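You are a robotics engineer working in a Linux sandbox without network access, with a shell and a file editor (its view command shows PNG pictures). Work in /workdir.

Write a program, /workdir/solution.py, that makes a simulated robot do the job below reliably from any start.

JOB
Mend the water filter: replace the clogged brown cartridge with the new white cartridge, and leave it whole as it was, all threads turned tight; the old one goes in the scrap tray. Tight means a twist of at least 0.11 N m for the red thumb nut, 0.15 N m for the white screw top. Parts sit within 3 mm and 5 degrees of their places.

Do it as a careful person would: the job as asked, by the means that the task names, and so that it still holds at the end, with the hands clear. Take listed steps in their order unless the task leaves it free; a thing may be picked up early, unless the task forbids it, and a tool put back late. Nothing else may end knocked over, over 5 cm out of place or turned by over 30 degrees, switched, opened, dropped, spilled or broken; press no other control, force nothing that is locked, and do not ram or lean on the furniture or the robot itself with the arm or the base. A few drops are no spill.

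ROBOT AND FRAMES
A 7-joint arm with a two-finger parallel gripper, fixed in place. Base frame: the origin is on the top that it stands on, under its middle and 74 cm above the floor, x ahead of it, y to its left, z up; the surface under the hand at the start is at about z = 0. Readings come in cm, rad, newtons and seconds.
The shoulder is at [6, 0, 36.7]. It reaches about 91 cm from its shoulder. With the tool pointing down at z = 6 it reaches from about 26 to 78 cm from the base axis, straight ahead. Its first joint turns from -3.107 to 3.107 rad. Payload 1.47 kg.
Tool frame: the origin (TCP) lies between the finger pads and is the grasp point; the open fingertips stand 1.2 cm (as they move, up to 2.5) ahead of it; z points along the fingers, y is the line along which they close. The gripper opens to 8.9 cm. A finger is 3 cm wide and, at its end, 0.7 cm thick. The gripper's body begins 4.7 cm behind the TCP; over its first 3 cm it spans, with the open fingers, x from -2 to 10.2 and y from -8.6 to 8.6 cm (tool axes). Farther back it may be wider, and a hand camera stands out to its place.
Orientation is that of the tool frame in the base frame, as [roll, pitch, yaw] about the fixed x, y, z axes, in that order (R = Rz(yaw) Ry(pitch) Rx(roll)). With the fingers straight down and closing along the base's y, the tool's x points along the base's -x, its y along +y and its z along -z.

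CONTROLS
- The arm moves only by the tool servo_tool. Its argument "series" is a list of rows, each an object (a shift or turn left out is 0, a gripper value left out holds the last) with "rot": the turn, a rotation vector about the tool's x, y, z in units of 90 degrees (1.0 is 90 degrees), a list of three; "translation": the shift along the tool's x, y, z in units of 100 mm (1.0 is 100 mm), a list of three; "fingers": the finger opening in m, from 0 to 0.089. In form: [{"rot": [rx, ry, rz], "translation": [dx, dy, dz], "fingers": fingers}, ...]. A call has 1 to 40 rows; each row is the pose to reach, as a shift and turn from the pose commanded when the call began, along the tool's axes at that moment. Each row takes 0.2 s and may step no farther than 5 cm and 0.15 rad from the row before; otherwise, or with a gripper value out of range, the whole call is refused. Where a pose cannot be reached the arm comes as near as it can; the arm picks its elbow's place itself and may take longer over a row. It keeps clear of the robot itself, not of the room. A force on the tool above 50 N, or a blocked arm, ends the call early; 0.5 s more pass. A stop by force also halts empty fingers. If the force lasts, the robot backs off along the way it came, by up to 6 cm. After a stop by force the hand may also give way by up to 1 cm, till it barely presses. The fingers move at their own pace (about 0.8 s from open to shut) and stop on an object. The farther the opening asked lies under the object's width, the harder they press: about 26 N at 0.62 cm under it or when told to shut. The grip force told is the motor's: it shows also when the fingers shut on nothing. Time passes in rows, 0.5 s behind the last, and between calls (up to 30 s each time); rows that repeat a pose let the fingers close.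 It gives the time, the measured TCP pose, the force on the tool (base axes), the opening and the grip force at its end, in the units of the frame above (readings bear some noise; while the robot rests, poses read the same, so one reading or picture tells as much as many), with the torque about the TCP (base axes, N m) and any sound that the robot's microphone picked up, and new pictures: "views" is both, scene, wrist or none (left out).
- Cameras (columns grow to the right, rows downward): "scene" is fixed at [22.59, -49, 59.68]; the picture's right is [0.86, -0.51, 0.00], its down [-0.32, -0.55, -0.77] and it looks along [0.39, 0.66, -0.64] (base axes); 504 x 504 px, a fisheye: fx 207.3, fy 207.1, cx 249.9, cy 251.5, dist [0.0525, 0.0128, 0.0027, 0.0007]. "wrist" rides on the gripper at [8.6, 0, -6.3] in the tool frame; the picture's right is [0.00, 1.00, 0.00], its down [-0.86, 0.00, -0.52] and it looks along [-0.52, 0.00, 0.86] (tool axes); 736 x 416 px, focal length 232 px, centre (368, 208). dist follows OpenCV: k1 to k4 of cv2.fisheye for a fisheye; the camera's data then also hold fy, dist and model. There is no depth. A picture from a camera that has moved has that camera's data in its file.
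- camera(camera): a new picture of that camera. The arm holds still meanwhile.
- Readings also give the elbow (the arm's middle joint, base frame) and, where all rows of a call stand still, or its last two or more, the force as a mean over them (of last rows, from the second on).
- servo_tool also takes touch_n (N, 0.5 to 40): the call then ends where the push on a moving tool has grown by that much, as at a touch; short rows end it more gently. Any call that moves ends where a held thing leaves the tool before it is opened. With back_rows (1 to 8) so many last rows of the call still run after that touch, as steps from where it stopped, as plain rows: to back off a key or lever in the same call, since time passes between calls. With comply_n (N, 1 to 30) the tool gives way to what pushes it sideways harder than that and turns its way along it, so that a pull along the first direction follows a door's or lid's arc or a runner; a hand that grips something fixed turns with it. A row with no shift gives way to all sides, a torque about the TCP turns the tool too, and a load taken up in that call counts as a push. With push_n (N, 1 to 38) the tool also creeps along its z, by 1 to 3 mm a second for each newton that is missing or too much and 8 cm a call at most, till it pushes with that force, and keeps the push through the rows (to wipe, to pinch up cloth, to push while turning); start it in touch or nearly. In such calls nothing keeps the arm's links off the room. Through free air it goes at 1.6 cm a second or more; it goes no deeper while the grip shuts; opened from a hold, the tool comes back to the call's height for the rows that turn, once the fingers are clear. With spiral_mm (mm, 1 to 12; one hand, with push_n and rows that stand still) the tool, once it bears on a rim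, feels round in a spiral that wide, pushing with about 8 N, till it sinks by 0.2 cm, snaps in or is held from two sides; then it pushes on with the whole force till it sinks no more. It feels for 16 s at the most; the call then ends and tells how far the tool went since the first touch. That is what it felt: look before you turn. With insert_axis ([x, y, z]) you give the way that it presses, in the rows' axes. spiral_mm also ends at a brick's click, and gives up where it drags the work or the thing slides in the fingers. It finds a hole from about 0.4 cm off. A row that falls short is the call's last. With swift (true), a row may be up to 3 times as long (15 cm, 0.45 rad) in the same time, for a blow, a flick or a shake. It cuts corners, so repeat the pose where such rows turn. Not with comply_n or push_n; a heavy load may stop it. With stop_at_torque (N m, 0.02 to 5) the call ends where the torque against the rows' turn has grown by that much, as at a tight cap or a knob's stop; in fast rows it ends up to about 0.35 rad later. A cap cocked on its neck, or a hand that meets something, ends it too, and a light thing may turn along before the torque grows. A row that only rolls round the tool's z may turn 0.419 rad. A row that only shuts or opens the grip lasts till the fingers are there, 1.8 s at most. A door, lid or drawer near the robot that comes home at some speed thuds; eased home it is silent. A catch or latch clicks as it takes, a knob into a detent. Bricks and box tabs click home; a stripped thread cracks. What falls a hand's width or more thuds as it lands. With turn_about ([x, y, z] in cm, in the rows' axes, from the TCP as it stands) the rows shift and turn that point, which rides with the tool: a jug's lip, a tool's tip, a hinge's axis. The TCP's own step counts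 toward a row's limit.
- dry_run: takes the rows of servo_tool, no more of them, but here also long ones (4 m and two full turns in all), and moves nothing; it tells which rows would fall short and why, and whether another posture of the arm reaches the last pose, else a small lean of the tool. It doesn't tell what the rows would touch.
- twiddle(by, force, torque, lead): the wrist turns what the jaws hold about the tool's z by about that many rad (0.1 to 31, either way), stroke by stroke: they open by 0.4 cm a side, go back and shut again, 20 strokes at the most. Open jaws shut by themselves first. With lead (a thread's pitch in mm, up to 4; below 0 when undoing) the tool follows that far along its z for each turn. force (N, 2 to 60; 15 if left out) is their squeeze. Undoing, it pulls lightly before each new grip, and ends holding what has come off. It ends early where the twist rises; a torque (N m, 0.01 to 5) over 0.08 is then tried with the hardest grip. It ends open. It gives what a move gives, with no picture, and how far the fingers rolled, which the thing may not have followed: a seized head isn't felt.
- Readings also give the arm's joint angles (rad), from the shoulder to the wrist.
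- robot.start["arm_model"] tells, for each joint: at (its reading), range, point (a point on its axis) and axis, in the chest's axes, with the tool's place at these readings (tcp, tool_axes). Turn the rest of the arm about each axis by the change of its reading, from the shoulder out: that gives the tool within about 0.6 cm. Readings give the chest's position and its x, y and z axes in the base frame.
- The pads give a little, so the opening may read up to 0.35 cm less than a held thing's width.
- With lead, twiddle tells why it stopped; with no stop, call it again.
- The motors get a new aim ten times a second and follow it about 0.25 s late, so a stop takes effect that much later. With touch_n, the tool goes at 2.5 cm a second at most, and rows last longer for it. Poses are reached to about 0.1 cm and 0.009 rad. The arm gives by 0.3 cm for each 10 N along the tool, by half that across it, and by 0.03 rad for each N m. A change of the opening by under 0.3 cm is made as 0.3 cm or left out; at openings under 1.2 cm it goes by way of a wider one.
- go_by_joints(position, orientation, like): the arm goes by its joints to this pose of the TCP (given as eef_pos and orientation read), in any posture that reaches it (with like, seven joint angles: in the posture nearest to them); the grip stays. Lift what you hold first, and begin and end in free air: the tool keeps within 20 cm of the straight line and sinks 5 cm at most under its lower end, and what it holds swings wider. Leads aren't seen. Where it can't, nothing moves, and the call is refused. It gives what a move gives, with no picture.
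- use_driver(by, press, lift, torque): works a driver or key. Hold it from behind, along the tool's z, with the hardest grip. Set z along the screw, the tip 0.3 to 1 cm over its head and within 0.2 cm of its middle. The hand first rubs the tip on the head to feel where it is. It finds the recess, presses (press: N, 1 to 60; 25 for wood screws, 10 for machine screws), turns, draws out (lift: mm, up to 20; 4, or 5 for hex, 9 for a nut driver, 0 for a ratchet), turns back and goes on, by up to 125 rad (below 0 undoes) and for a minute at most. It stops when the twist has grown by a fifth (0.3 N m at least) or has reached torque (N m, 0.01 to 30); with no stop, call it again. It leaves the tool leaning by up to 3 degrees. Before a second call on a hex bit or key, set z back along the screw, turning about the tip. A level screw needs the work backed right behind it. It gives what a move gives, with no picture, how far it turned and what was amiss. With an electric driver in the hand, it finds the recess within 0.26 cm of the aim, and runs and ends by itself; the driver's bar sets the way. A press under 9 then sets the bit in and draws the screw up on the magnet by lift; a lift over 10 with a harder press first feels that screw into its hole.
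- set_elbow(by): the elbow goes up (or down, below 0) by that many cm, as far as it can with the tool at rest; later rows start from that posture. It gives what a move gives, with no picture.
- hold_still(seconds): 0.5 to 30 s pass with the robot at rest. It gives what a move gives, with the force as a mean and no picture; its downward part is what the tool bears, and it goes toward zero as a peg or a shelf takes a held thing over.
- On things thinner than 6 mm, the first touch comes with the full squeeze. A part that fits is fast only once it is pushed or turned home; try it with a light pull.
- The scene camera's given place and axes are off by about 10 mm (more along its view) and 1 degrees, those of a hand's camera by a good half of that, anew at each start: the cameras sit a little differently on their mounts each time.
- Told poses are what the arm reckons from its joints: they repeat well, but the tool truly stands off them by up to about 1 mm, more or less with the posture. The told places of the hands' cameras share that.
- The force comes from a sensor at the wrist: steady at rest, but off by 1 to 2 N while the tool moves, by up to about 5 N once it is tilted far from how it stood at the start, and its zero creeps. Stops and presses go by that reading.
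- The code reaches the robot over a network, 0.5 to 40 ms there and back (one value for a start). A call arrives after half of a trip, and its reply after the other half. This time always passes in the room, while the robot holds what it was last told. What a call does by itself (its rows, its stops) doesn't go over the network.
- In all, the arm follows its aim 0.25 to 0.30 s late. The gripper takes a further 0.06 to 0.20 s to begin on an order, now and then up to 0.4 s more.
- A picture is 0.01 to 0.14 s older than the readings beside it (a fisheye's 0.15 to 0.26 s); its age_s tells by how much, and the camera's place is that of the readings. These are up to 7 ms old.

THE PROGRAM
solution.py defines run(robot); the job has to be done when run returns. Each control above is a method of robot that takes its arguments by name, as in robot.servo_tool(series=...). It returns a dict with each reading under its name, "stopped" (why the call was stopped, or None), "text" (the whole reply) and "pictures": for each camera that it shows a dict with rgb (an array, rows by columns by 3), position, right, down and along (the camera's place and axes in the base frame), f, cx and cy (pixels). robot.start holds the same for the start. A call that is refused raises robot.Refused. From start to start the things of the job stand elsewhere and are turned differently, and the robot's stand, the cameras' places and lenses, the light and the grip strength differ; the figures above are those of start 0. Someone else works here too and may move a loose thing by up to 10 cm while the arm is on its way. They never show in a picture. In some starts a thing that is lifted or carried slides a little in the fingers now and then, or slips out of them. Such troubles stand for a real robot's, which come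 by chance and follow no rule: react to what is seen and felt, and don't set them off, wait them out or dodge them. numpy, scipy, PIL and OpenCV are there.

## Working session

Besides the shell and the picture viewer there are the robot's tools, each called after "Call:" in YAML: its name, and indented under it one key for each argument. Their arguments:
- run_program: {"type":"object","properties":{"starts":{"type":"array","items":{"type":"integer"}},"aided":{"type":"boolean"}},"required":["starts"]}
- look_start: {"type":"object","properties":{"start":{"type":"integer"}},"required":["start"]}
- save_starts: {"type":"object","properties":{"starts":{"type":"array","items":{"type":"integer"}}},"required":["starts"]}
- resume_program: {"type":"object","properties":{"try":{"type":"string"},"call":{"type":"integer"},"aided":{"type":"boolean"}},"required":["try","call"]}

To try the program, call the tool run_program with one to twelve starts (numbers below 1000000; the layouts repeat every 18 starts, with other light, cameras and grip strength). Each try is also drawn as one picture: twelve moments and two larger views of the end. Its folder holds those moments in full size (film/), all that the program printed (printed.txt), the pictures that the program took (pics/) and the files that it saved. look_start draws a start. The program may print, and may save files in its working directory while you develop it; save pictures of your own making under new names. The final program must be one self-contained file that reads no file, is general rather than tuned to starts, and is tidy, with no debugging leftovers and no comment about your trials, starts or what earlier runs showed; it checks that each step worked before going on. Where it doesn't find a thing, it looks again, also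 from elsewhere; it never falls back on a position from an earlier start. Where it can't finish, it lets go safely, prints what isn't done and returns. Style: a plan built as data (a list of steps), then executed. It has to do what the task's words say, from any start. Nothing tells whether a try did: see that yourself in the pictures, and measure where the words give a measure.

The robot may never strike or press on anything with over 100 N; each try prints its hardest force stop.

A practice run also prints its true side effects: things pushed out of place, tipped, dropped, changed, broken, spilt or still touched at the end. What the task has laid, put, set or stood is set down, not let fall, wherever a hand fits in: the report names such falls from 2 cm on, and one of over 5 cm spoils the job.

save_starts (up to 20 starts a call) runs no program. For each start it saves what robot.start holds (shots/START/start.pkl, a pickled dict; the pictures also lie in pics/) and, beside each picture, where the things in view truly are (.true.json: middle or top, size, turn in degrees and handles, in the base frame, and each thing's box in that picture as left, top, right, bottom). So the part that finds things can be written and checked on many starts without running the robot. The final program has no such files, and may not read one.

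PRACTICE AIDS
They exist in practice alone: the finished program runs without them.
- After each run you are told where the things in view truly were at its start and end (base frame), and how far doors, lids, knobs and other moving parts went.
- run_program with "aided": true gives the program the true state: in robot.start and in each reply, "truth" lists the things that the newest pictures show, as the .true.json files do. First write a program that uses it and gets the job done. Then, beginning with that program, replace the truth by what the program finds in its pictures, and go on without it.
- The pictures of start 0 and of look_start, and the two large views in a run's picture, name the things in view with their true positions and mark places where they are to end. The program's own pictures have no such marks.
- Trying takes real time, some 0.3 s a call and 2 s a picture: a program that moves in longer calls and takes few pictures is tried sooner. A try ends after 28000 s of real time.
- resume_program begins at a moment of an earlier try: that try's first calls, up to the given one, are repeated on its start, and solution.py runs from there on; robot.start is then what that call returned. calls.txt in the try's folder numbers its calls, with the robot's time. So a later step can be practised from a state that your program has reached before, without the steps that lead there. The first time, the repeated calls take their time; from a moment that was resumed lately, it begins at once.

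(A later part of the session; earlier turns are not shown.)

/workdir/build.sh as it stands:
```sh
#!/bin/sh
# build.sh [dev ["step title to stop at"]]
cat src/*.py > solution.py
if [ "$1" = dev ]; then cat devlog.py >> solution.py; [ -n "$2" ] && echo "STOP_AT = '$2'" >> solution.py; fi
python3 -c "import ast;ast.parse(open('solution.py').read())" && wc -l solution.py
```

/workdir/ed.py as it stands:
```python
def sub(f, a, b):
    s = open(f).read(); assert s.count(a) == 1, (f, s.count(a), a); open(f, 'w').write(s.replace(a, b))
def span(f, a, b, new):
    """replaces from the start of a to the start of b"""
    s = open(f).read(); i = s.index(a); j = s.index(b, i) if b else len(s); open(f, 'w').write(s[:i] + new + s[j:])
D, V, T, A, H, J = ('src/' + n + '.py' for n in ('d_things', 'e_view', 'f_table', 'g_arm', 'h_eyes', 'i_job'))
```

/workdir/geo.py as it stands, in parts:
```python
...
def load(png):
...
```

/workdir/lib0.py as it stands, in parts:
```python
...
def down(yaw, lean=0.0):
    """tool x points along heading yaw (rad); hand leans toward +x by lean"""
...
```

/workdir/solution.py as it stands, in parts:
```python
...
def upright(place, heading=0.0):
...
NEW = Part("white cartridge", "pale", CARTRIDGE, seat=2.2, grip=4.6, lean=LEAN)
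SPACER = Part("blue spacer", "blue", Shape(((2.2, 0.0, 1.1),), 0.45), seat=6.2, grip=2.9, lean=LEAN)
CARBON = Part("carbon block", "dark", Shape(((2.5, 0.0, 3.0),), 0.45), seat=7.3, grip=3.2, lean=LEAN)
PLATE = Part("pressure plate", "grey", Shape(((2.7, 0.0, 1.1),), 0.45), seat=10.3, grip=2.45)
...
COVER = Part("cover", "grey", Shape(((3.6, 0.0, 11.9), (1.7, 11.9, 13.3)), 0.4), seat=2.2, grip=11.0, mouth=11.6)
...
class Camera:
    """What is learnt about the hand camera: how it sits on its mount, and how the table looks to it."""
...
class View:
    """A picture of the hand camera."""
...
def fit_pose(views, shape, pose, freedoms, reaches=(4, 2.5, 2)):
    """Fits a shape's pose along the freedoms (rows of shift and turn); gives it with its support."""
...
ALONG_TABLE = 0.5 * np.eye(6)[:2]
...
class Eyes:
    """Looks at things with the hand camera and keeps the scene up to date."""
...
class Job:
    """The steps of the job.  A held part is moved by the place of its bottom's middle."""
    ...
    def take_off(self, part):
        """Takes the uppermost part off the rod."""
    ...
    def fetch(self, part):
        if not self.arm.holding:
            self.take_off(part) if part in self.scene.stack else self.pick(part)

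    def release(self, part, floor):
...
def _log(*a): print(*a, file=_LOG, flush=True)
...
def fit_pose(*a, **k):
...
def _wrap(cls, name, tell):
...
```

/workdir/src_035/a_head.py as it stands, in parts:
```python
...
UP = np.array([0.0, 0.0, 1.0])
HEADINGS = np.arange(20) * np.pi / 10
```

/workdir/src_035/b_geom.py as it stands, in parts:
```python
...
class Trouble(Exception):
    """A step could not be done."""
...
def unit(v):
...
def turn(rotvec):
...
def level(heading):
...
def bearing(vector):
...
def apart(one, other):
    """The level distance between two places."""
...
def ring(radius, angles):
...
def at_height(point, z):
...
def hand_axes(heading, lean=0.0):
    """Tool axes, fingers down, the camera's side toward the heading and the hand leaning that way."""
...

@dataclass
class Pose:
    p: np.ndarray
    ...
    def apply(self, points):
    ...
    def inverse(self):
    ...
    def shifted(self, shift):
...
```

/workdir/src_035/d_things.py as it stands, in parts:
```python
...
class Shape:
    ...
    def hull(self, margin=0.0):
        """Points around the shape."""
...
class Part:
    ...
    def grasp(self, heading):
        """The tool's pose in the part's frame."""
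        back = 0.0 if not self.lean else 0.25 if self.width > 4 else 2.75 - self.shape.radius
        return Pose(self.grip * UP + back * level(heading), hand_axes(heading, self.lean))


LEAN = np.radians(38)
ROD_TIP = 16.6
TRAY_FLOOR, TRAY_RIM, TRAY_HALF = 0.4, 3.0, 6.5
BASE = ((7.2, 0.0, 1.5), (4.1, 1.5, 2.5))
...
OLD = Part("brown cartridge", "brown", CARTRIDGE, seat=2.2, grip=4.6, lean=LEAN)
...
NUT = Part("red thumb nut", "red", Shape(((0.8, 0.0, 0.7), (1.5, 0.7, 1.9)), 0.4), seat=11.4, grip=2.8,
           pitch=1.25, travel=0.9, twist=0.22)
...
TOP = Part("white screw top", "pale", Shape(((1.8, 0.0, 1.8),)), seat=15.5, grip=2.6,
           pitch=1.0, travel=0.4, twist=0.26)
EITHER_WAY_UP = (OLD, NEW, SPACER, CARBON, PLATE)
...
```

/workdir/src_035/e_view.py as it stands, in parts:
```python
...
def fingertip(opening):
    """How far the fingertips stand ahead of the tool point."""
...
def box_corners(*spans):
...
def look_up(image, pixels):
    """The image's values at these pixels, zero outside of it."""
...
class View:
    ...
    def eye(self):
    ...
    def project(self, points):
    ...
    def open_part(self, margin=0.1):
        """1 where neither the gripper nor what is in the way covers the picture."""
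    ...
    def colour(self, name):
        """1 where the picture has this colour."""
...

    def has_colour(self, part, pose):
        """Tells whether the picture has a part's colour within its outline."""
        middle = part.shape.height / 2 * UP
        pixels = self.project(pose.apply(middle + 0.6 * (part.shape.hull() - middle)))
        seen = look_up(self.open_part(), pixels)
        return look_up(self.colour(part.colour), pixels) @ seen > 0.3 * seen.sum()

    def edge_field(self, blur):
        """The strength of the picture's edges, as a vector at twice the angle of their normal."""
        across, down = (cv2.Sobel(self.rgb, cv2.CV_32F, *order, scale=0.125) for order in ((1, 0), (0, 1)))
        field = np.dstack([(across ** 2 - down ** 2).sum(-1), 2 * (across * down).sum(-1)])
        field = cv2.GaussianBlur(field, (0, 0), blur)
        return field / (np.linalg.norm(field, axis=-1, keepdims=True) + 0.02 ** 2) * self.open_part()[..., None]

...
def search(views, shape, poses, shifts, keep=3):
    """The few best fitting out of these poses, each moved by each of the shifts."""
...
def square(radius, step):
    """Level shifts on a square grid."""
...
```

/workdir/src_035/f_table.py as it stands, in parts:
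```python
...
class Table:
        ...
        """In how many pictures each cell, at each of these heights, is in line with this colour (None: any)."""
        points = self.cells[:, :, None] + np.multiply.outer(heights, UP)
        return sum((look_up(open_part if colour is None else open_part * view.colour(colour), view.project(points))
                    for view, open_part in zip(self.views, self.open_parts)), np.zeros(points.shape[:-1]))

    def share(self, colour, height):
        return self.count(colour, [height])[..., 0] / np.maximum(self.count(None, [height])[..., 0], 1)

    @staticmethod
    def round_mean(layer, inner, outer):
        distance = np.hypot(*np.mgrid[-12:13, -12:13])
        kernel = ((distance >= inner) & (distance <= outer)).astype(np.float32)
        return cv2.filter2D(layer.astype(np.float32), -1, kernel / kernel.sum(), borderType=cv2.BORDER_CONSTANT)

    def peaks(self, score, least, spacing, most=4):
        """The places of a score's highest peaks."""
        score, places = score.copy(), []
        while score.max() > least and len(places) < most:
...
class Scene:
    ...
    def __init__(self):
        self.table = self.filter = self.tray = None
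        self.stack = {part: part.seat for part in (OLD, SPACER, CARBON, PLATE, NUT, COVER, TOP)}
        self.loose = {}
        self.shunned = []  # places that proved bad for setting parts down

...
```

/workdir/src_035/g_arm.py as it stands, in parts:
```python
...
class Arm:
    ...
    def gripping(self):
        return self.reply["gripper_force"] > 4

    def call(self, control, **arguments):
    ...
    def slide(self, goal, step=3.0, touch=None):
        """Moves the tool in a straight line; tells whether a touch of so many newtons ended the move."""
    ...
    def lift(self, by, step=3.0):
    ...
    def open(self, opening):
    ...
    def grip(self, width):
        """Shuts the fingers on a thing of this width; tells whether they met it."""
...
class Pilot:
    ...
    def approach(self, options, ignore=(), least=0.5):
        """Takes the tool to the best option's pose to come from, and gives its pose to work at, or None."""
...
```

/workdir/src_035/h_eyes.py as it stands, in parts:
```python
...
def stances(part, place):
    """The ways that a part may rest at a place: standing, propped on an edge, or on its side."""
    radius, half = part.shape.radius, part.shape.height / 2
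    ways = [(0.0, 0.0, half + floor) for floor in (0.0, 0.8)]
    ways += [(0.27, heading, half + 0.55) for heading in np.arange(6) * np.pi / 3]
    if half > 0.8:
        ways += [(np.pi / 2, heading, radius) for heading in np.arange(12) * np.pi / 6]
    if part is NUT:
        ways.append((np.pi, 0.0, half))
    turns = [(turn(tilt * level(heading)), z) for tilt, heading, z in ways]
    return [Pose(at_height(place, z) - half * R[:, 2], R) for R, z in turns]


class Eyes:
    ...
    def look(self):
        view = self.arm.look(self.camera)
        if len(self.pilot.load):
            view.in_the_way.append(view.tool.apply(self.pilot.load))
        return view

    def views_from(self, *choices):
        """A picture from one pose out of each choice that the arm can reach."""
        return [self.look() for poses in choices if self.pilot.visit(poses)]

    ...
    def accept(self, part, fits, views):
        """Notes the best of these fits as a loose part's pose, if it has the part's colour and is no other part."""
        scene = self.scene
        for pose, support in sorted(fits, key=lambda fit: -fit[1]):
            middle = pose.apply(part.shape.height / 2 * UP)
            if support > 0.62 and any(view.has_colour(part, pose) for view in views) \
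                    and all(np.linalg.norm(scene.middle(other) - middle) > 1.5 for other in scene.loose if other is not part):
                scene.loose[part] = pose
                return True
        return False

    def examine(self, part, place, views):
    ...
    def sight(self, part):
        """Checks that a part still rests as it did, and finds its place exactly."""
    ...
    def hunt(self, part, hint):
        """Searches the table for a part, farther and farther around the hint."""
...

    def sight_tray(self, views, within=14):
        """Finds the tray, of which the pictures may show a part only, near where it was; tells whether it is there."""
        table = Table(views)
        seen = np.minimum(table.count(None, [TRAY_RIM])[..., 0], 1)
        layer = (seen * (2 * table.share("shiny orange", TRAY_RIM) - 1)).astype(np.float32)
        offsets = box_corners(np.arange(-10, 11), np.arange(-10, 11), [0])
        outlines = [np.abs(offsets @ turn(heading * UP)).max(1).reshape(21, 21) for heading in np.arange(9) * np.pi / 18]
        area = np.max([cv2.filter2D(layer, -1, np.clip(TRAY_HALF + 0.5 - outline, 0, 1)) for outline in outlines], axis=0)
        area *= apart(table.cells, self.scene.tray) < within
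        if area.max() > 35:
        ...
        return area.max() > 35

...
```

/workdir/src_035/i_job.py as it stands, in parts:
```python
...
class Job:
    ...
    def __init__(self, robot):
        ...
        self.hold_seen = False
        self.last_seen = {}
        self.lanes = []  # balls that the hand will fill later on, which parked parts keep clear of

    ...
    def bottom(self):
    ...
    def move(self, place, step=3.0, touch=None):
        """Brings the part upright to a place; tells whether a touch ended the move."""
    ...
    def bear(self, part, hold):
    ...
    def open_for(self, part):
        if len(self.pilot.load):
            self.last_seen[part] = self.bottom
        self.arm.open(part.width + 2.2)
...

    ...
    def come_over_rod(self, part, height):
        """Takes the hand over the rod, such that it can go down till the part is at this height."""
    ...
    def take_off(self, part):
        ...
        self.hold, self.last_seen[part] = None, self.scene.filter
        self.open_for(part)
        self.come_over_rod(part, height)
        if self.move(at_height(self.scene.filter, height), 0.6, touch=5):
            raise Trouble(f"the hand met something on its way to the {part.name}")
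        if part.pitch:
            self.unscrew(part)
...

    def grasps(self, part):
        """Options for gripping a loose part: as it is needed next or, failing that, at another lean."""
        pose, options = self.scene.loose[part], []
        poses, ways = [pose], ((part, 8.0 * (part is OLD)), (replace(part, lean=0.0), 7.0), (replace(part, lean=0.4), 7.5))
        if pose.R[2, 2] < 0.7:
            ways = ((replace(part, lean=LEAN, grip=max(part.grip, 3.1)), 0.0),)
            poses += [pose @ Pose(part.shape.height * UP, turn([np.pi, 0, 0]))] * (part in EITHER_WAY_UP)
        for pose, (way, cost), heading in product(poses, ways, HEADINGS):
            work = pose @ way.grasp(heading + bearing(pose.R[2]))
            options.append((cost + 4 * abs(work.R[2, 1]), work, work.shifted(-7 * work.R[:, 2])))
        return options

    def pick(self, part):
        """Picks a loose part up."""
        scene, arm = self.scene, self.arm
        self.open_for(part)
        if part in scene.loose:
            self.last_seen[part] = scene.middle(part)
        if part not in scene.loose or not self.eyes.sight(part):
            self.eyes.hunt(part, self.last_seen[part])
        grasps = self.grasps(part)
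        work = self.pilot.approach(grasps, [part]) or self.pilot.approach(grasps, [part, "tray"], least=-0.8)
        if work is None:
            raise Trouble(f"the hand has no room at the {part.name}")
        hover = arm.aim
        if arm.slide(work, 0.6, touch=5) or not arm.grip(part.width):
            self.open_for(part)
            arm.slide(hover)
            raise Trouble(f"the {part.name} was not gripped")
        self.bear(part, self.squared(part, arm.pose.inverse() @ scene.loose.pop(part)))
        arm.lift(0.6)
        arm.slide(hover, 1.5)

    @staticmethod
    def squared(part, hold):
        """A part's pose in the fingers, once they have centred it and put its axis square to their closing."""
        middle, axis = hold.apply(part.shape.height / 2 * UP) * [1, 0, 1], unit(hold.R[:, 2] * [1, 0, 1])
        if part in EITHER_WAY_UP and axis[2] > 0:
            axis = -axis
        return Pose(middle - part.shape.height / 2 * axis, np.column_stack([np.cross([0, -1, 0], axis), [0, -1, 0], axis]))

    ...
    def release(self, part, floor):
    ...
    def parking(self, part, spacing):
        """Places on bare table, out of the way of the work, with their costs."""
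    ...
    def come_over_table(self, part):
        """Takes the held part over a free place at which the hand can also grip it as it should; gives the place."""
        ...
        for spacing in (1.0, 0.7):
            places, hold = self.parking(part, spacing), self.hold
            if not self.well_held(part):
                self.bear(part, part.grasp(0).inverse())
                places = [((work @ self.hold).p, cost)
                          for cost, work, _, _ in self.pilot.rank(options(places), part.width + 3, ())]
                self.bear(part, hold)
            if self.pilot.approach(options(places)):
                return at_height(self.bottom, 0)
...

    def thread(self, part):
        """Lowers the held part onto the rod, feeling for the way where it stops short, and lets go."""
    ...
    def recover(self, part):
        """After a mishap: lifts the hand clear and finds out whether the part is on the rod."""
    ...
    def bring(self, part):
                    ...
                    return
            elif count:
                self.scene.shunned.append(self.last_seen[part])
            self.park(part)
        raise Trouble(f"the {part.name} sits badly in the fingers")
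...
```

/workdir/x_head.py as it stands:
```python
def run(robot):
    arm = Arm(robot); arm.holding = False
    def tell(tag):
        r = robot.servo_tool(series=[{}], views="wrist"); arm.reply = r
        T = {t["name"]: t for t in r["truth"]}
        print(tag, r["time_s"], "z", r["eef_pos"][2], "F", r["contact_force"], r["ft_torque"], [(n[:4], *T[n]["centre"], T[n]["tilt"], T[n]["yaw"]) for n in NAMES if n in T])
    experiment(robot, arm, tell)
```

View /workdir/v/a.png

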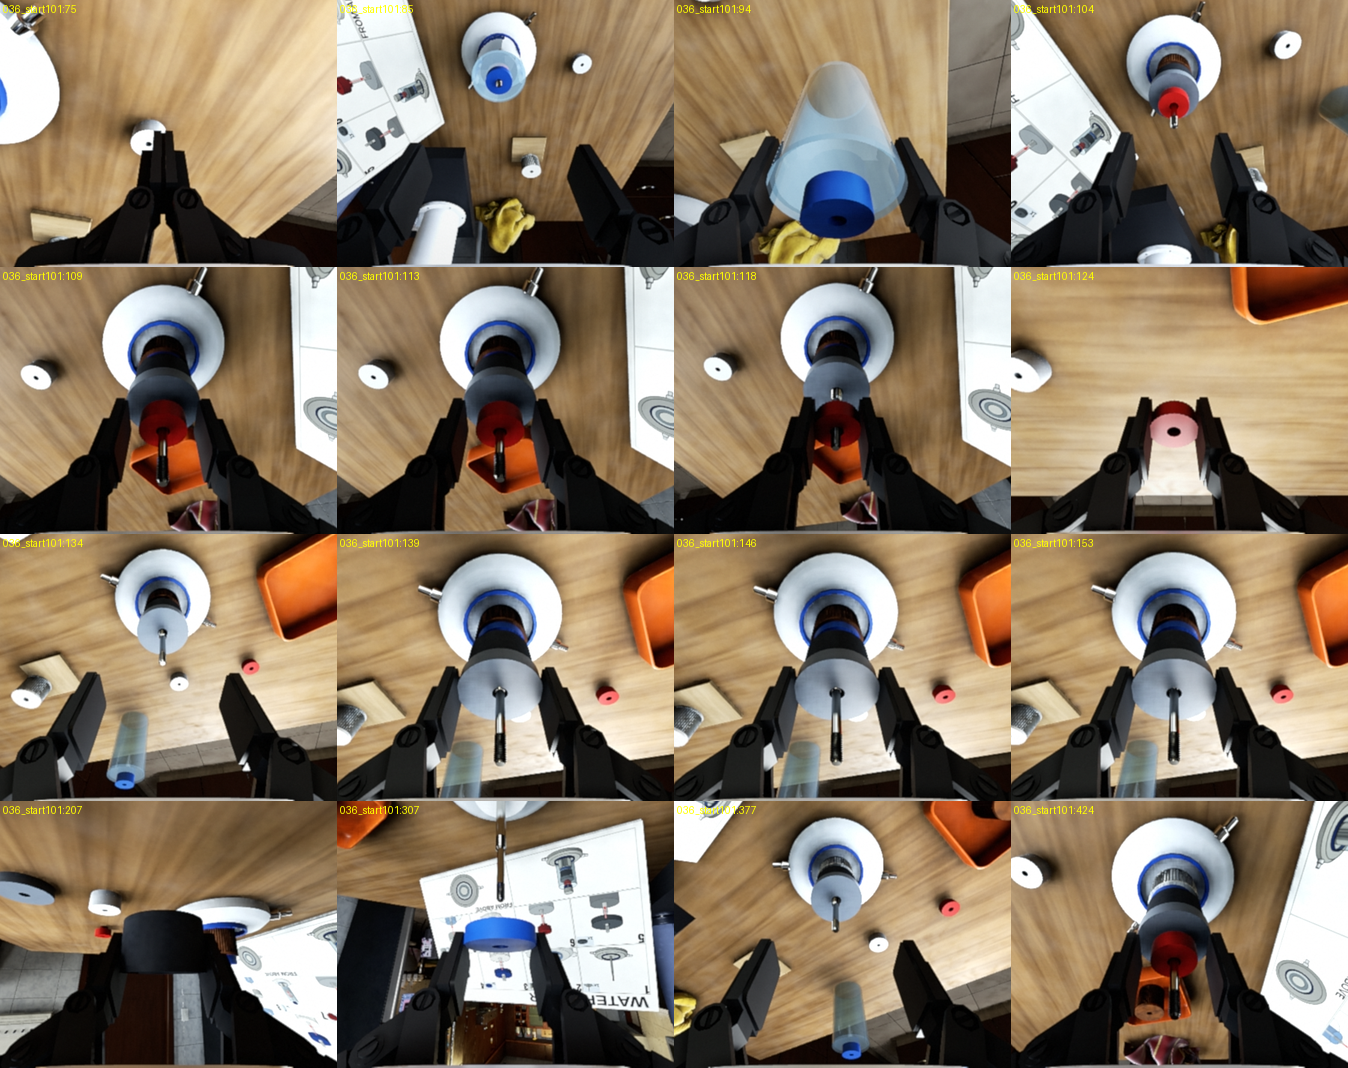

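View /workdir/runs/038_start103/film/11_918s.png

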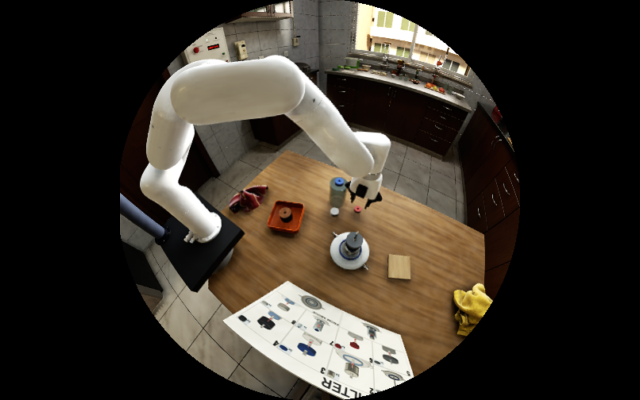

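```bash
cd /workdir
cat > x9.py <<'E'
def experiment(robot, arm, tell):
    r = robot.start
    print(r["eef_pos"], r["gripper_width"], r["gripper_force"], r["stopped"], [l for l in r["text"].split("\n") if "heard" in l])
    tell("now")
NAMES = ("white screw top",)
E
cat src/*.py x_head.py x9.py > solution.py; grep -h "find_hold white screw top" runs/03[23]_*/log.txt | awk '{print $5,$6,$7,$8}' | head -48 | paste - - - - | cut -c1-200
```

```text
dev=[-0.04 0. 0.04] pitch=0.2	dev=[ 0.12 0.01 -0.	dev=[ 0.02 -0. -0.05]	dev=[-0.03 0. -0.01] pitch=-0.9
dev=[-0.03 0.01 0.02] pitch=0.5	dev=[-0.02 -0.01 -0.03] pitch=-0.9	dev=[-0.04 0.03 0.05] pitch=-0.4	dev=[ 0.06 -0.02 -0.04]
dev=[-0.03 0. -0.03] pitch=0.2	dev=[ 0.01 -0.03 -0.01]	dev=[-0.09 -0.01 -0.04] pitch=0.2	dev=[ 0.01 -0.03 -0.02]
dev=[-0.06 -0.04 0.06] pitch=0.0	dev=[ 0.05 -0. -0.05]	dev=[-0.03 -0.02 -0.11] pitch=-0.8	dev=[-0.03 -0.04 -0. ]
dev=[-0.15 -0.03 -0.07] pitch=0.8	dev=[ 0.2 -0.02 -0.03]	dev=[-0.05 0.03 -0.04] pitch=0.0	dev=[-0.2 -0.01 -0.13] pitch=0.6
dev=[ 0.03 -0.06 -0.01]	dev=[ 0.02 0. -0.35]	dev=[-0.1 0.01 -0.13] pitch=0.3	dev=[-0.08 0.03 -0.12] pitch=0.6
dev=[ 0.01 -0.03 -0.02]	dev=[ 0.07 -0.01 0.02]	dev=[-0.23 0.02 -0.01] pitch=0.4	dev=[-0.07 -0.02 -0.15] pitch=-0.3
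dev=[-0.07 -0.02 0.02] pitch=-0.0	dev=[ 0.05 0.01 -0.04]	dev=[-0.08 -0.01 -0.08] pitch=0.5	dev=[ 0.04 0.02 -0.05]
dev=[-0.04 0.02 0.01] pitch=-0.2	dev=[ 0.02 -0.01 0.06]	dev=[-0.04 -0.02 -0.07] pitch=-0.7	dev=[-0.03 0.02 0.1 ]
dev=[ 0.08 -0.01 0.09]	dev=[-0.04 0.05 0.03] pitch=0.9	dev=[0.01 0.02 0.02] pitch=-0.4	dev=[-0.11 -0.02 -0.04] pitch=0.1
dev=[0.04 0.02 0. ]	dev=[-0.02 0. 0.07] pitch=-0.3	dev=[-0.01 -0.01 -0. ]	dev=[-0.03 0.03 -0.06] pitch=0.3
dev=[ 0.06 -0. -0.06]	dev=[-0.05 0. -0.05] pitch=0.2	dev=[-0. -0.01 0.01] pitch=-0.6	
```

Call:
resume_program:
  try: "036_start101"
  call: 55
  aided: true

```text
start 101: the program ran to its end; ended at 205 s after 1 calls; force stops 0; side effects: filter knob is still touched; picture: runs/039_start101/film.png
truly, at the start (base frame, cm): water filter base middle [21.1, 40.7, 8.3], turned 49.0 degrees; new white cartridge middle [30.1, 11.0, 2.8], turned 79.0 degrees; carbon block middle [21.1, 40.7, 8.8], turned 49.0 degrees; pressure plate middle [21.1, 40.7, 10.8], turned 49.0 degrees; filter cover middle [21.1, 40.7, 8.9], turned 49.0 degrees; red thumb nut middle [21.1, 40.7, 12.3], turned 49.0 degrees; white screw top middle [21.1, 40.7, 16.4], turned 49.0 degrees; clogged brown cartridge middle [21.1, 40.7, 4.2], turned 49.0 degrees; filter scrap top [25.2, 62.5, 0.4], turned 105.0 degrees; water filter leaflet middle [-3.9, 43.8, 13.3], turned 96.0 degrees; scrap tray middle [25.2, 62.5, 1.5], turned 105.0 degrees
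truly, at the end (base frame, cm): water filter base middle [21.1, 40.7, 8.3], turned 49.0 degrees; new white cartridge middle [30.1, 11.0, 2.8], turned 79.0 degrees; carbon block middle [21.1, 40.7, 8.8], turned 49.0 degrees; pressure plate middle [21.1, 40.7, 10.8], turned 49.0 degrees; filter cover middle [21.1, 40.7, 8.9], turned 49.0 degrees; red thumb nut middle [21.1, 40.7, 12.3], turned 49.0 degrees; white screw top middle [21.1, 40.7, 19.6], turned 51.0 degrees; clogged brown cartridge middle [21.1, 40.7, 4.2], turned 49.0 degrees; filter scrap top [25.2, 62.5, 0.4], turned 105.0 degrees; water filter leaflet middle [-3.9, 43.8, 13.3], turned 96.0 degrees; scrap tray middle [25.2, 62.5, 1.5], turned 105.0 degrees; cartridge board middle [29.4, 14.8, 0.4], turned 90.0 degrees
[21.06, 40.65, 21.36] 3.55 24.7 None []
now 205.0 z 21.34 F [-0.1, -0.9, -0.5] [0.14, -0.02, 0.01] [('whit', 21.1, 40.7, 19.6, 1, 51.0)]
```

Call:
resume_program:
  try: "036_start101"
  call: 56
  aided: true

```text
start 101: the program ran to its end; ended at 208 s after 1 calls; force stops 0; side effects: filter knob is still touched; picture: runs/040_start101/film.png
truly, at the start (base frame, cm): water filter base middle [21.1, 40.7, 8.3], turned 49.0 degrees; new white cartridge middle [30.1, 11.0, 2.8], turned 79.0 degrees; carbon block middle [21.1, 40.7, 8.8], turned 49.0 degrees; pressure plate middle [21.1, 40.7, 10.8], turned 49.0 degrees; filter cover middle [21.1, 40.7, 8.9], turned 49.0 degrees; red thumb nut middle [21.1, 40.7, 12.3], turned 49.0 degrees; white screw top middle [21.1, 40.7, 16.4], turned 49.0 degrees; clogged brown cartridge middle [21.1, 40.7, 4.2], turned 49.0 degrees; filter scrap top [25.2, 62.5, 0.4], turned 105.0 degrees; water filter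 leaflet middle [-3.9, 43.8, 13.3], turned 96.0 degrees; scrap tray middle [25.2, 62.5, 1.5], turned 105.0 degrees
truly, at the end (base frame, cm): water filter base middle [21.1, 40.7, 8.3], turned 49.0 degrees; new white cartridge middle [30.1, 11.0, 2.8], turned 79.0 degrees; blue spacer middle [21.1, 40.7, 6.7], turned 49.0 degrees; carbon block middle [21.1, 40.7, 8.8], turned 49.0 degrees; pressure plate middle [21.1, 40.7, 10.8], turned 49.0 degrees; filter cover middle [21.1, 40.7, 8.9], turned 49.0 degrees; red thumb nut middle [21.1, 40.7, 12.3], turned 49.0 degrees; white screw top middle [38.0, 43.0, 18.8], turned 34.0 degrees; clogged brown cartridge middle [21.1, 40.7, 4.2], turned 49.0 degrees; filter scrap top [25.2, 62.5, 0.4], turned 105.0 degrees; scrap tray middle [25.2, 62.5, 1.5], turned 105.0 degrees; cartridge board middle [29.4, 14.8, 0.4], turned 90.0 degrees; water filter leaflet middle [-3.9, 43.8, 13.3], turned 96.0 degrees
[38.04, 42.99, 20.56] 3.55 24.7 None []
now 208.2 z 20.57 F [-0.1, -0.7, -0.4] [0.11, -0.02, 0.01] [('whit', 38.0, 43.0, 18.8, 1, 34.0)]
```

```bash
cd /workdir; cat > /tmp/e1.py <<'E'
from ed import *
B = 'src/b_geom.py'
sub(A, '''        return self.reply["gripper_force"] > 4
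''', '''        return self.reply["gripper_force"] > 4 and self.opening > 1.0
''')
sub(B, '''@dataclass
class Pose:''', '''def lean_for(axis):
    """The hand's lean at which an axis, given in the tool's frame, points up."""
    return np.arctan2(-axis[0], -axis[2])


@dataclass
class Pose:''')
sub(D, '''        return Pose(self.grip * UP + back * level(heading), hand_axes(heading, self.lean))
''', '''        return Pose(self.grip * UP + back * level(heading), hand_axes(heading, self.lean))

    def turned_over(self, pose):
        return pose @ Pose(self.shape.height * UP, turn([np.pi, 0, 0]))
''')
sub(D, '''LEAN = np.radians(38)
''', '''LEAN = np.radians(38)
LEANS = (-1.05, -0.85, -0.6, -0.3, 0.0, 0.3, 0.55)  # that the hand can take close over the table
''')
span(V, '''    def has_colour(''', '''    def edge_field''', '''    def share(self, colour, part, pose):
        """The share of a colour within a part's outline, as far as that is in view."""
        middle = part.shape.height / 2 * UP
        pixels = self.project(pose.apply(middle + 0.6 * (part.shape.hull() - middle)))
        seen = look_up(self.open_part(), pixels)
        return look_up(self.colour(colour), pixels) @ seen / max(seen.sum(), 3)

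    def has_colour(self, part, pose):
        return self.share(part.colour, part, pose) > 0.3

    def hole_shade(self, pose):
        """By how much the middle of a part's bottom is darker than the face around it."""
        around, middle = (look_up(self.rgb, self.project(pose.apply(points))).mean(1)
                          for points in (ring(1.0, HEADINGS), square(0.25, 0.05)))
        return 1 - middle.min() / np.percentile(around, 25)

''')
sub(T, '''        self.loose = {}
''', '''        self.loose, self.last_seen = {}, {}
        self.doubted = []  # loose parts at whose places a picture has shown bare table
''')
span(H, '''    if part is NUT:
        ways.append''', '''    turns =''', '''    if part is NUT:
        ways += [(np.pi, 0.0, half)] + [(0.72, heading, 1.2) for heading in np.arange(12) * np.pi / 6]
''')
sub(H, '''"""The ways that a part may rest at a place: standing, propped on an edge, or on its side."""''',
 '''"""The ways that a part may rest at a place: standing, propped on an edge, on its side or upside down."""''')
sub(H, '''            view.in_the_way.append(view.tool.apply(self.pilot.load))
        return view

    def views_from''', '''            view.in_the_way.append(view.tool.apply(self.pilot.load))
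        self.scene.doubted += [part for part, pose in self.scene.loose.items()
                               if part not in self.scene.doubted and view.share("wood", part, pose) > 0.8]
        return view

    def views_from''')
sub(H, '''                scene.loose[part] = pose
                return True
        return False
''', '''                scene.loose[part] = self.right_way_round(pose, views) if part is TOP else pose
                return True
        return False

    @staticmethod
    def right_way_round(pose, views):
        """The top's pose, turned over if need be: its ends differ only by the hole in its bottom."""
        facing, view, shown = max(((-end.R[:, 2] @ unit(view.eye.p - end.p), view, end)
                                   for view, end in product(views, (pose, TOP.turned_over(pose)))), key=lambda way: way[0])
        if facing < 0.25:
            return pose
        return shown if view.hole_shade(shown) > 0.15 else TOP.turned_over(shown)
''')
sub(H, '''    def sight_tray(''', '''    def locate(self, part):
        """Finds a loose part exactly: where it was, or else by a search."""
        scene = self.scene
        if part in scene.loose:
            scene.last_seen[part] = scene.middle(part)
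        if part not in scene.loose or not self.sight(part):
            self.hunt(part, scene.last_seen[part])

    def settle_doubts(self, apart_from):
        """Finds the loose parts again that may have been moved."""
        scene = self.scene
        for part in list(scene.doubted):
            if part in scene.loose and part not in (apart_from, OLD):
                self.locate(part)
        scene.doubted = []

    def sight_tray(''')
s = open(J).read()
s = s.replace('''        self.last_seen = {}
''', '''        self.bumps = []  # poses on the way to which the hand has met something
''').replace('self.last_seen[', 'self.scene.last_seen[')
open(J, 'w').write(s)
span(J, '''    def grasps(self, part):''', '''    @staticmethod
    def squared''', '''    def grasps(self, part):
        """Options for gripping a loose part: as it is needed next or, failing that, at another lean."""
        pose = self.scene.loose[part]
        works = list(self.slanting_grasps(part, pose))
        if pose.R[2, 2] > 0.85:
            ways = ((part, 8.0 * (part is OLD)), (replace(part, lean=0.0), 7.0), (replace(part, lean=0.4), 7.5))
            works += [(cost, pose @ way.grasp(heading + bearing(pose.R[2])))
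                      for (way, cost), heading in product(ways, HEADINGS)]
        options = []
        for cost, work in works:
            bumps = sum(apart(work.p, bump.p) < 4 and abs(work.R[:, 1] @ bump.R[:, 1]) > 0.75 for bump in self.bumps)
            options.append((cost + 4 * abs(work.R[2, 1]) + 5 * bumps, work, work.shifted(-7 * work.R[:, 2])))
        return options

    @staticmethod
    def slanting_grasps(part, pose):
        """Costs and tool poses for gripping a part however it rests; the cheaper, the better it can then be stood up."""
        shape, axis = part.shape, pose.R[:, 2]
        waist = pose.apply(max(shape.height / 2, shape.height - 3) * UP)
        floor = max(pose.apply(shape.hull())[:, 2].min(), 0)
        headings = HEADINGS if abs(axis[2]) > 0.95 else bearing(axis) + np.array([0, np.pi])
        for heading, lean in product(headings, LEANS):
            R = hand_axes(heading, lean)
            tip = waist + min(shape.radius / 2, 1.2) * R[:, 2]
            tip[2] = max(tip[2], floor + 0.2 + 1.5 * abs(np.sin(lean)))
            needed = np.array([lean_for(end * axis @ R) for end in ((1, -1) if part in EITHER_WAY_UP else (1,))])
            costs = 12 + 2 * np.abs(needed - part.lean) + 8 * np.abs(needed - np.clip(needed, LEANS[0], LEAN))
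            yield costs.min(), Pose(tip - fingertip(part.width) * R[:, 2], R)

    def pick(self, part):
        """Picks a loose part up."""
        scene, arm = self.scene, self.arm
        self.open_for(part)
        self.eyes.locate(part)
        self.eyes.settle_doubts(part)
        grasps = self.grasps(part)
        work = self.pilot.approach(grasps, [part]) or self.pilot.approach(grasps, [part, "tray"], least=-0.8)
        if work is None:
            raise Trouble(f"the hand has no room at the {part.name}")
        hover = arm.aim
        if arm.slide(work, 0.6, touch=5):
            self.bumps.append(work)
        elif arm.grip(part.width):
            self.bear(part, self.squared(part, arm.pose.inverse() @ scene.loose.pop(part)))
            arm.lift(0.6)
            arm.slide(hover, 1.5)
            return
        self.open_for(part)
        arm.slide(hover)
        raise Trouble(f"the {part.name} was not gripped")

''')
sub(J, '''        self.open_for(part)
        self.come_over_rod(part, height)
''', '''        self.open_for(part)
        self.eyes.settle_doubts(part)
        self.come_over_rod(part, height)
''')
sub(J, '''            places, hold = self.parking(part, spacing), self.hold
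''', '''            places, hold, load = self.parking(part, spacing), self.hold, self.pilot.load
''')
sub(J, '''                self.bear(part, hold)
            if self.pilot.approach(options(places)):''', '''                self.hold, self.pilot.load = hold, load
            if self.pilot.approach(options(places)):''')
span(J, '''        self.bear(part, part.grasp(0).inverse())
        place = self.come_over_table(part)
        if place is None:
            raise''', '''    def thread(''', '''        self.lay_down(part)

    def lay_down(self, part):
        """Lets go of the held part on the table, as nearly upright as the hand can have it there."""
        hold = self.hold
        fingertips = box_corners([-1.5, 1.5], [0], [fingertip(part.width)])
        ends, middle = np.vstack([hold.apply(part.shape.hull()), fingertips]), hold.apply(part.shape.height / 2 * UP)
        for lean in sorted(LEANS, key=lambda lean: abs(lean - lean_for(hold.R[:, 2]))):
            R = hand_axes(0, lean)
            self.hold = Pose(at_height(R @ middle, (ends @ R[2]).min()) @ R, R.T)
            place = self.come_over_table(part)
            if place is not None:
                self.move(place - 0.5 * UP, 0.3, touch=3)
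                self.release(part, 0.0)
                return
        self.hold = hold
        raise Trouble(f"no place was found for the {part.name}")

''')
sub(J, '''            if count:
                job.recover(part)
''', '''            if count > 1:
                job.scene.doubted = list(job.scene.loose)
            if count:
                job.recover(part)
''')
E
PYTHONPATH=. python3 /tmp/e1.py && ./build.sh dev; sed -n 1,30p st6.py; cat pv.py | head -20
```

```text
1687 solution.py
import glob,re,sys
for f in sorted(glob.glob(f'runs/{sys.argv[1]}*/log.txt')):
    out={}; pic=None
    for l in open(f):
        m=re.match(r'   #(\d+) pic(\d+) t=(\S+)',l)
        if m: pic=m.groups()
        m=re.match(r' clings (\w+ \w+) (\w+) lift=\S+ (?:true up=(\S+))?',l)
        if m: out.setdefault(m[1],[]).append((m[2][0],m[3],pic))
    for k,v in out.items():
        if len(v)>1 or v[0][0]!='F' or float(v[0][1] or 0)>0.5:
            print(f[5:16],k,''.join(x[0] for x in v),''.join('^' if float(x[1] or 0)>0.5 else '_' for x in v),v[0][2],v[-1][2])
# pv.py cols scale crop(x0,y0,x1,y1|-) run:pic run:pic ...   (pic numbers as in log.txt)
import sys,glob,numpy as np,os
from PIL import Image,ImageDraw
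cols=int(sys.argv[1]); sc=float(sys.argv[2]); crop=None if sys.argv[3]=='-' else tuple(map(int,sys.argv[3].split(',')))
ims=[]
for a in sys.argv[4:]:
    run,ns=a.split(':'); P=sorted(glob.glob(f'runs/{run}/pics/*wrist.png'))
    for n in ns.split(','):
        im=Image.open(P[int(n)]).convert('RGB')
        if crop: im=im.crop(crop)
        im=im.resize((int(im.width*sc),int(im.height*sc)),Image.LANCZOS); ImageDraw.Draw(im).text((3,3),f'{run}:{n}',fill=(255,255,0)); ims.append(im)
w,h=ims[0].size; S=Image.new('RGB',(w*cols,h*((len(ims)+cols-1)//cols)))
for i,im in enumerate(ims): S.paste(im,(i%cols*w,i//cols*h))
S.save('v/a.png')
```

```bash
cd /workdir; cat > /tmp/e2.py <<'E'
from ed import *
sub(J, '''        self.open_for(part)
        self.eyes.settle_doubts(part)
        self.come_over_rod(part, height)
''', '''        self.open_for(part)
        self.come_over_rod(part, height)
''')
sub(J, '''        if not self.arm.holding:
            self.take_off(part) if''', '''        if not self.arm.holding:
            self.eyes.settle_doubts(part)
            self.take_off(part) if''')
sub(H, '''        for part in list(scene.doubted):
''', '''        for part in sorted(scene.doubted, key=lambda part: -part.shape.height):
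''')
E
PYTHONPATH=. python3 /tmp/e2.py && ./build.sh; cat > t23.py <<'E'
import glob, pickle, json, sys, numpy as np
from PIL import Image
from solution import *
NAMES = {OLD: "clogged brown cartridge", NEW: "new white cartridge", COVER: "filter cover"}
shades, alarms, n, gone = [], [], 0, []
for run in sorted(glob.glob('runs/03[2357]_*')):
    try: R = pickle.load(open(run + '/replies.pkl', 'rb'))
    except Exception: continue
    P = sorted(glob.glob(run + '/pics/*wrist.png'))
    for k, r in enumerate(R):
        if k < 15 or k + 1 >= len(P): continue
        T = {t['name']: t for t in r.get('truth', [])}
        pic = json.load(open(P[k + 1][:-4] + '.json')); pic['rgb'] = np.array(Image.open(P[k + 1]).convert('RGB'))
        cam = Camera(); cam.error = Pose(*r['error']); cam.wood = r['wood']
        v = View(r | {'pictures': {'wrist': pic}}, cam)
        for part in (TOP, COVER, NUT, PLATE, CARBON, SPACER, NEW):
            t = T.get(NAMES.get(part, part.name))
            if not t or t['tilt'] > 2 or t['centre'][2] > part.shape.height / 2 + 0.9 or t['centre'][2] < 0: continue
            pose = upright(np.array(t['centre']) - part.shape.height / 2 * UP)
            if k % 3 == 0:
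                s = v.share('wood', part, pose); n += 1
                if s > 0.6: alarms.append((round(float(s), 2), run[5:], k + 1, part.name))
            if part is TOP and np.linalg.norm(v.eye.p - pose.p) < 26 and not r['holding'] and look_up(v.open_part(), v.project(pose.apply(TOP.shape.hull()))).min() > 0.5:
                shades.append((round(float(v.hole_shade(TOP.turned_over(pose))), 3), run[5:], k + 1))
print(len(shades), sorted(shades)[-8:]); print(n, len(alarms), sorted(alarms)[-12:])
E
python3 t23.py
cat > t24.py <<'E'
import json, numpy as np
from PIL import Image
from solution import *
for n in (455, 468, 471, 109):
    f = f'runs/036_start101/pics/{n:03d}_wrist'
    pic = json.load(open(f + '.json')); pic['rgb'] = np.array(Image.open(f + '.png').convert('RGB'))
    v = View({'eef_pos': [0, 0, 500], 'orientation': [0, 0, 0], 'gripper_width': 8, 'pictures': {'wrist': pic}}, Camera())
    v.open_part = lambda m=0: np.ones(v.rgb.shape[:2], np.float32)
    g = search([v], TOP.shape, [upright([37, 42, 0])], square(5, 0.2))[0]
    pose, s = fit_pose([v], TOP.shape, g, ALONG_TABLE)
    print(n, pose.p, s, v.hole_shade(TOP.turned_over(pose)), Eyes.right_way_round(pose, [v]).R[2, 2])
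E
python3 t24.py
```

```text
1614 solution.py
98 [(0.012, '033_start83', 60), (0.012, '037_start110', 61), (0.013, '033_start85', 52), (0.013, '035_start37', 32), (0.013, '037_start103', 22), (0.013, '037_start110', 62), (0.015, '037_start110', 55), (0.016, '037_start103', 23)]
1712 1 [(0.72, '032_start79', 40, 'white cartridge')]
455 [38.13170423 39.15030815  0.        ] 0.800000011920929 0.6913001 -1.0
468 [38.17726264 39.13430964  0.        ] 0.8235294222831726 0.6335641 -1.0
471 [37.62256767 39.43503807  0.        ] 0.9171995520591736 0.946158 -1.0
109 [37.69758203 38.5087821   0.        ] 0.8154568672180176 0.8341783 -1.0
```

```bash
cd /workdir; cat >> inject.py <<'E'
_FLIPPED = set(); FLIP = ()
_accept = Eyes.accept
def _iaccept(self, part, fits, views):
    ok = _accept(self, part, fits, views)
    if ok and part in FLIP and part not in _FLIPPED:
        if self.scene.loose[part].R[2, 2] < -0.9: _FLIPPED.add(part); _log("INJECT now upside down", part.name)
        else: self.scene.loose[part] = part.turned_over(self.scene.loose[part]); _log("INJECT pretend flipped", part.name)
    return ok
Eyes.accept = _iaccept
_aside = Job.set_aside
def _iaside(self, part):
    _aside(self, part)
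    if part is COVER:
        self.scene.loose[COVER] = self.scene.loose[COVER].shifted(9 * unit(at_height(self.scene.loose[COVER].p - self.scene.filter, 0))); _log("INJECT cover misplaced")
PLAN[2] = (PLAN[2][0], _iaside, COVER)
_wrap(Job, "lay_down", lambda s, out, part: f"{part.name} at {s.bottom} lean={lean_for(s.hold.R[:, 2]):.2f}")
E
./build.sh dev; cat inject.py >> solution.py; cat >> solution.py <<'E'
TOPPLE = {COVER: 0.65, NUT: 0.8}; FLIP = (TOP,)
PLAN = [PLAN[i] for i in (0, 1, 2, 3, 12, 13, 14, 15)]
E
cat > ig.sh <<'E'
#!/bin/sh
# ig.sh RUNPREFIX : short log of recoveries
for f in runs/$1*/log.txt; do echo "#### $f"; grep -E "^==|INJECT|TROUBLE|examine|sight |approach NONE|lay_down|Error|find_hold" $f | awk '/INJECT/{f=1} f' | sed -E 's/ \[[0-9., ]*\] cpu.*//; s/ was=\[[^]]*\] [-0-9.]*//; s/ +/ /g; s/white screw //; s/red thumb //' | cut -c1-130 | head -${2:-60}; done
E
chmod +x ig.sh
```

```text
1687 solution.py
```

Call:
run_program:
  starts: [36,37,38,49]
  aided: true

```text
start 36: the program ran to its end; ended at 1645 s after 465 calls; force stops 0; side effects: none; picture: runs/041_start36/film.png
truly, at the start (base frame, cm): water filter base middle [25.7, -40.6, 8.3], turned -84.0 degrees; new white cartridge middle [22.5, -14.0, 2.8], turned -95.0 degrees; carbon block middle [25.7, -40.6, 8.8], turned -84.0 degrees; pressure plate middle [25.7, -40.6, 10.8], turned -84.0 degrees; filter cover middle [25.7, -40.6, 8.9], turned -84.0 degrees; red thumb nut middle [25.7, -40.6, 12.3], turned -84.0 degrees; white screw top middle [25.7, -40.6, 16.4], turned -84.0 degrees; clogged brown cartridge middle [25.7, -40.6, 4.2], turned -84.0 degrees; filter scrap top [25.0, -65.1, 0.4], turned -119.0 degrees; water filter leaflet middle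 [49.3, -31.3, 13.3], turned -101.0 degrees; cartridge board middle [23.4, -14.8, 0.4], turned -90.0 degrees
truly, at the end (base frame, cm): water filter base middle [25.6, -40.5, 8.3], turned -86.0 degrees; new white cartridge middle [22.5, -14.0, 2.8], turned -95.0 degrees; carbon block middle [25.6, -40.5, 8.8], turned -86.0 degrees; pressure plate middle [25.6, -40.5, 10.8], turned -86.0 degrees; filter cover middle [25.7, -40.5, 8.9], turned 38.0 degrees; red thumb nut middle [25.6, -40.5, 12.3], turned 5.0 degrees; white screw top middle [25.6, -40.5, 16.4], turned 169.0 degrees; clogged brown cartridge middle [25.6, -40.5, 4.2], turned -86.0 degrees; filter scrap top [25.0, -65.1, 0.4], turned -119.0 degrees; water filter leaflet middle [49.3, -31.3, 13.3], turned -101.0 degrees; scrap tray middle [25.0, -65.1, 1.5], turned -119.0 degrees; cartridge board middle [23.4, -14.8, 0.4], turned -90.0 degrees
fit the cover: the part slipped out of the fingers
screw the top tight: the arm fell short (out of reach)
The filter is mended.

start 37: the program ran to its end; ended at 1427 s after 434 calls; force stops 0; side effects: none; picture: runs/041_start37/film.png
truly, at the start (base frame, cm): water filter base middle [18.2, 31.3, 8.3], turned 64.0 degrees; new white cartridge middle [25.6, 11.3, 2.8], turned 3.0 degrees; blue spacer middle [18.2, 31.3, 6.7], turned 64.0 degrees; carbon block middle [18.2, 31.3, 8.8], turned 64.0 degrees; pressure plate middle [18.2, 31.3, 10.8], turned 64.0 degrees; filter cover middle [18.2, 31.3, 8.9], turned 64.0 degrees; red thumb nut middle [18.2, 31.3, 12.3], turned 64.0 degrees; white screw top middle [18.2, 31.3, 16.4], turned 64.0 degrees; clogged brown cartridge middle [18.2, 31.3, 4.2], turned 64.0 degrees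; filter scrap top [27.1, 52.3, 0.4], turned 84.0 degrees; cartridge board middle [29.2, 12.8, 0.4], turned 87.0 degrees
truly, at the end (base frame, cm): water filter base middle [18.3, 31.3, 8.3], turned 64.0 degrees; new white cartridge middle [25.6, 11.3, 2.8], turned 3.0 degrees; carbon block middle [18.3, 31.3, 8.8], turned 64.0 degrees; pressure plate middle [18.3, 31.3, 10.8], turned 64.0 degrees; filter cover middle [18.1, 31.2, 8.9], turned -26.0 degrees; red thumb nut middle [18.3, 31.3, 12.3], turned -19.0 degrees; white screw top middle [18.3, 31.3, 16.4], turned 54.0 degrees; clogged brown cartridge middle [18.3, 31.3, 4.2], turned 64.0 degrees; filter scrap top [27.1, 52.3, 0.4], turned 84.0 degrees; water filter leaflet middle [-5.3, 50.3, 13.3], turned 95.0 degrees; cartridge board middle [29.2, 12.8, 0.4], turned 87.0 degrees; scrap tray middle [27.1, 52.3, 1.5], turned 84.0 degrees
screw the thumb nut tight: the part slipped out of the fingers
fit the cover: the part slipped out of the fingers
screw the top tight: the white screw top sits badly in the fingers
The filter is mended.

start 38: the program ran to its end; ended at 1626 s after 628 calls; force stops 0; side effects: filter knob on the floor; picture: runs/041_start38/film.png
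truly, at the start (base frame, cm): water filter base middle [34.0, -40.7, 8.3], turned -94.0 degrees; new white cartridge middle [24.0, -11.0, 2.6], turned 30.0 degrees; carbon block middle [34.0, -40.7, 8.8], turned -94.0 degrees; pressure plate middle [34.0, -40.7, 10.8], turned -94.0 degrees; filter cover middle [34.0, -40.7, 8.9], turned -94.0 degrees; red thumb nut middle [34.0, -40.7, 12.3], turned -94.0 degrees; white screw top middle [34.0, -40.7, 16.4], turned -94.0 degrees; clogged brown cartridge middle [34.0, -40.7, 4.2], turned -94.0 degrees; filter scrap top [21.4, -65.1, 0.4], turned -101.0 degrees; water filter leaflet middle [55.1, -29.0, 13.3], turned -93.0 degrees; cartridge board middle [21.9, -16.3, 0.4], turned -91.0 degrees
truly, at the end (base frame, cm): water filter base middle [34.0, -40.7, 8.3], turned -94.0 degrees; new white cartridge middle [24.0, -11.0, 2.6], turned 30.0 degrees; pressure plate middle [34.0, -40.7, 10.8], turned -94.0 degrees; filter cover middle [34.0, -40.7, 8.9], turned 57.0 degrees; clogged brown cartridge middle [34.0, -40.7, 4.2], turned -94.0 degrees; filter scrap top [21.4, -65.1, 0.4], turned -101.0 degrees; yellow t-shirt middle [26.1, 16.7, 3.6], its own corners (two of the hem, then the upper outer ends) [[19.1, 17.3, 0.1], [25.4, 16.2, 0.1], [31.8, 10.6, 1.2], [20.1, 22.3, 0.4]], the middle of its top edge [34.6, 16.4, 0.2], 17% lying open; cartridge board middle [21.9, -16.3, 0.4], turned -91.0 degrees
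screw the thumb nut tight: the part slipped out of the fingers
fit the cover: the part slipped out of the fingers
fit the cover: the part slipped out of the fingers
screw the top tight: the part slipped out of the fingers
screw the top tight: the hand has no room at the white screw top
screw the top tight: the white screw top was not found
FAILED screw the top tight
The filter is mended.

start 49: the program ran to its end; ended at 1792 s after 705 calls; force stops 0; side effects: none; picture: runs/041_start49/film.png
truly, at the start (base frame, cm): water filter base middle [30.0, -47.7, 8.3], turned 70.0 degrees; new white cartridge middle [30.7, -71.0, 2.8], turned -103.0 degrees; blue spacer middle [30.0, -47.7, 6.7], turned 70.0 degrees; carbon block middle [30.0, -47.7, 8.8], turned 70.0 degrees; pressure plate middle [30.0, -47.7, 10.8], turned 70.0 degrees; filter cover middle [30.0, -47.7, 8.9], turned 70.0 degrees; red thumb nut middle [30.0, -47.7, 12.3], turned 70.0 degrees; white screw top middle [30.0, -47.7, 16.4], turned 70.0 degrees; clogged brown cartridge middle [30.0, -47.7, 4.2], turned 70.0 degrees; filter scrap top [29.9, -19.2, 0.4], turned 111.0 degrees; water filter leaflet middle [0.5, -55.8, 13.3], turned 92.0 degrees; scrap tray middle [29.9, -19.2, 1.5], turned 111.0 degrees
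truly, at the end (base frame, cm): water filter base middle [30.0, -47.7, 8.3], turned 70.0 degrees; new white cartridge middle [30.7, -71.0, 2.8], turned -103.0 degrees; pressure plate middle [30.0, -47.7, 10.8], turned 70.0 degrees; filter cover middle [30.1, -47.8, 8.9], turned 12.0 degrees; white screw top middle [30.0, -47.7, 16.4], turned -78.0 degrees; clogged brown cartridge middle [30.0, -47.7, 4.2], turned 70.0 degrees; filter scrap top [29.9, -19.2, 0.4], turned 111.0 degrees; cartridge board middle [32.9, -67.3, 0.4], turned 109.0 degrees; water filter leaflet middle [0.5, -55.8, 13.3], turned 92.0 degrees; scrap tray middle [29.9, -19.2, 1.5], turned 111.0 degrees
screw the thumb nut tight: the part slipped out of the fingers
screw the thumb nut tight: the red thumb nut sits badly in the fingers
screw the top tight: the white screw top sits badly in the fingers
The filter is mended.
```

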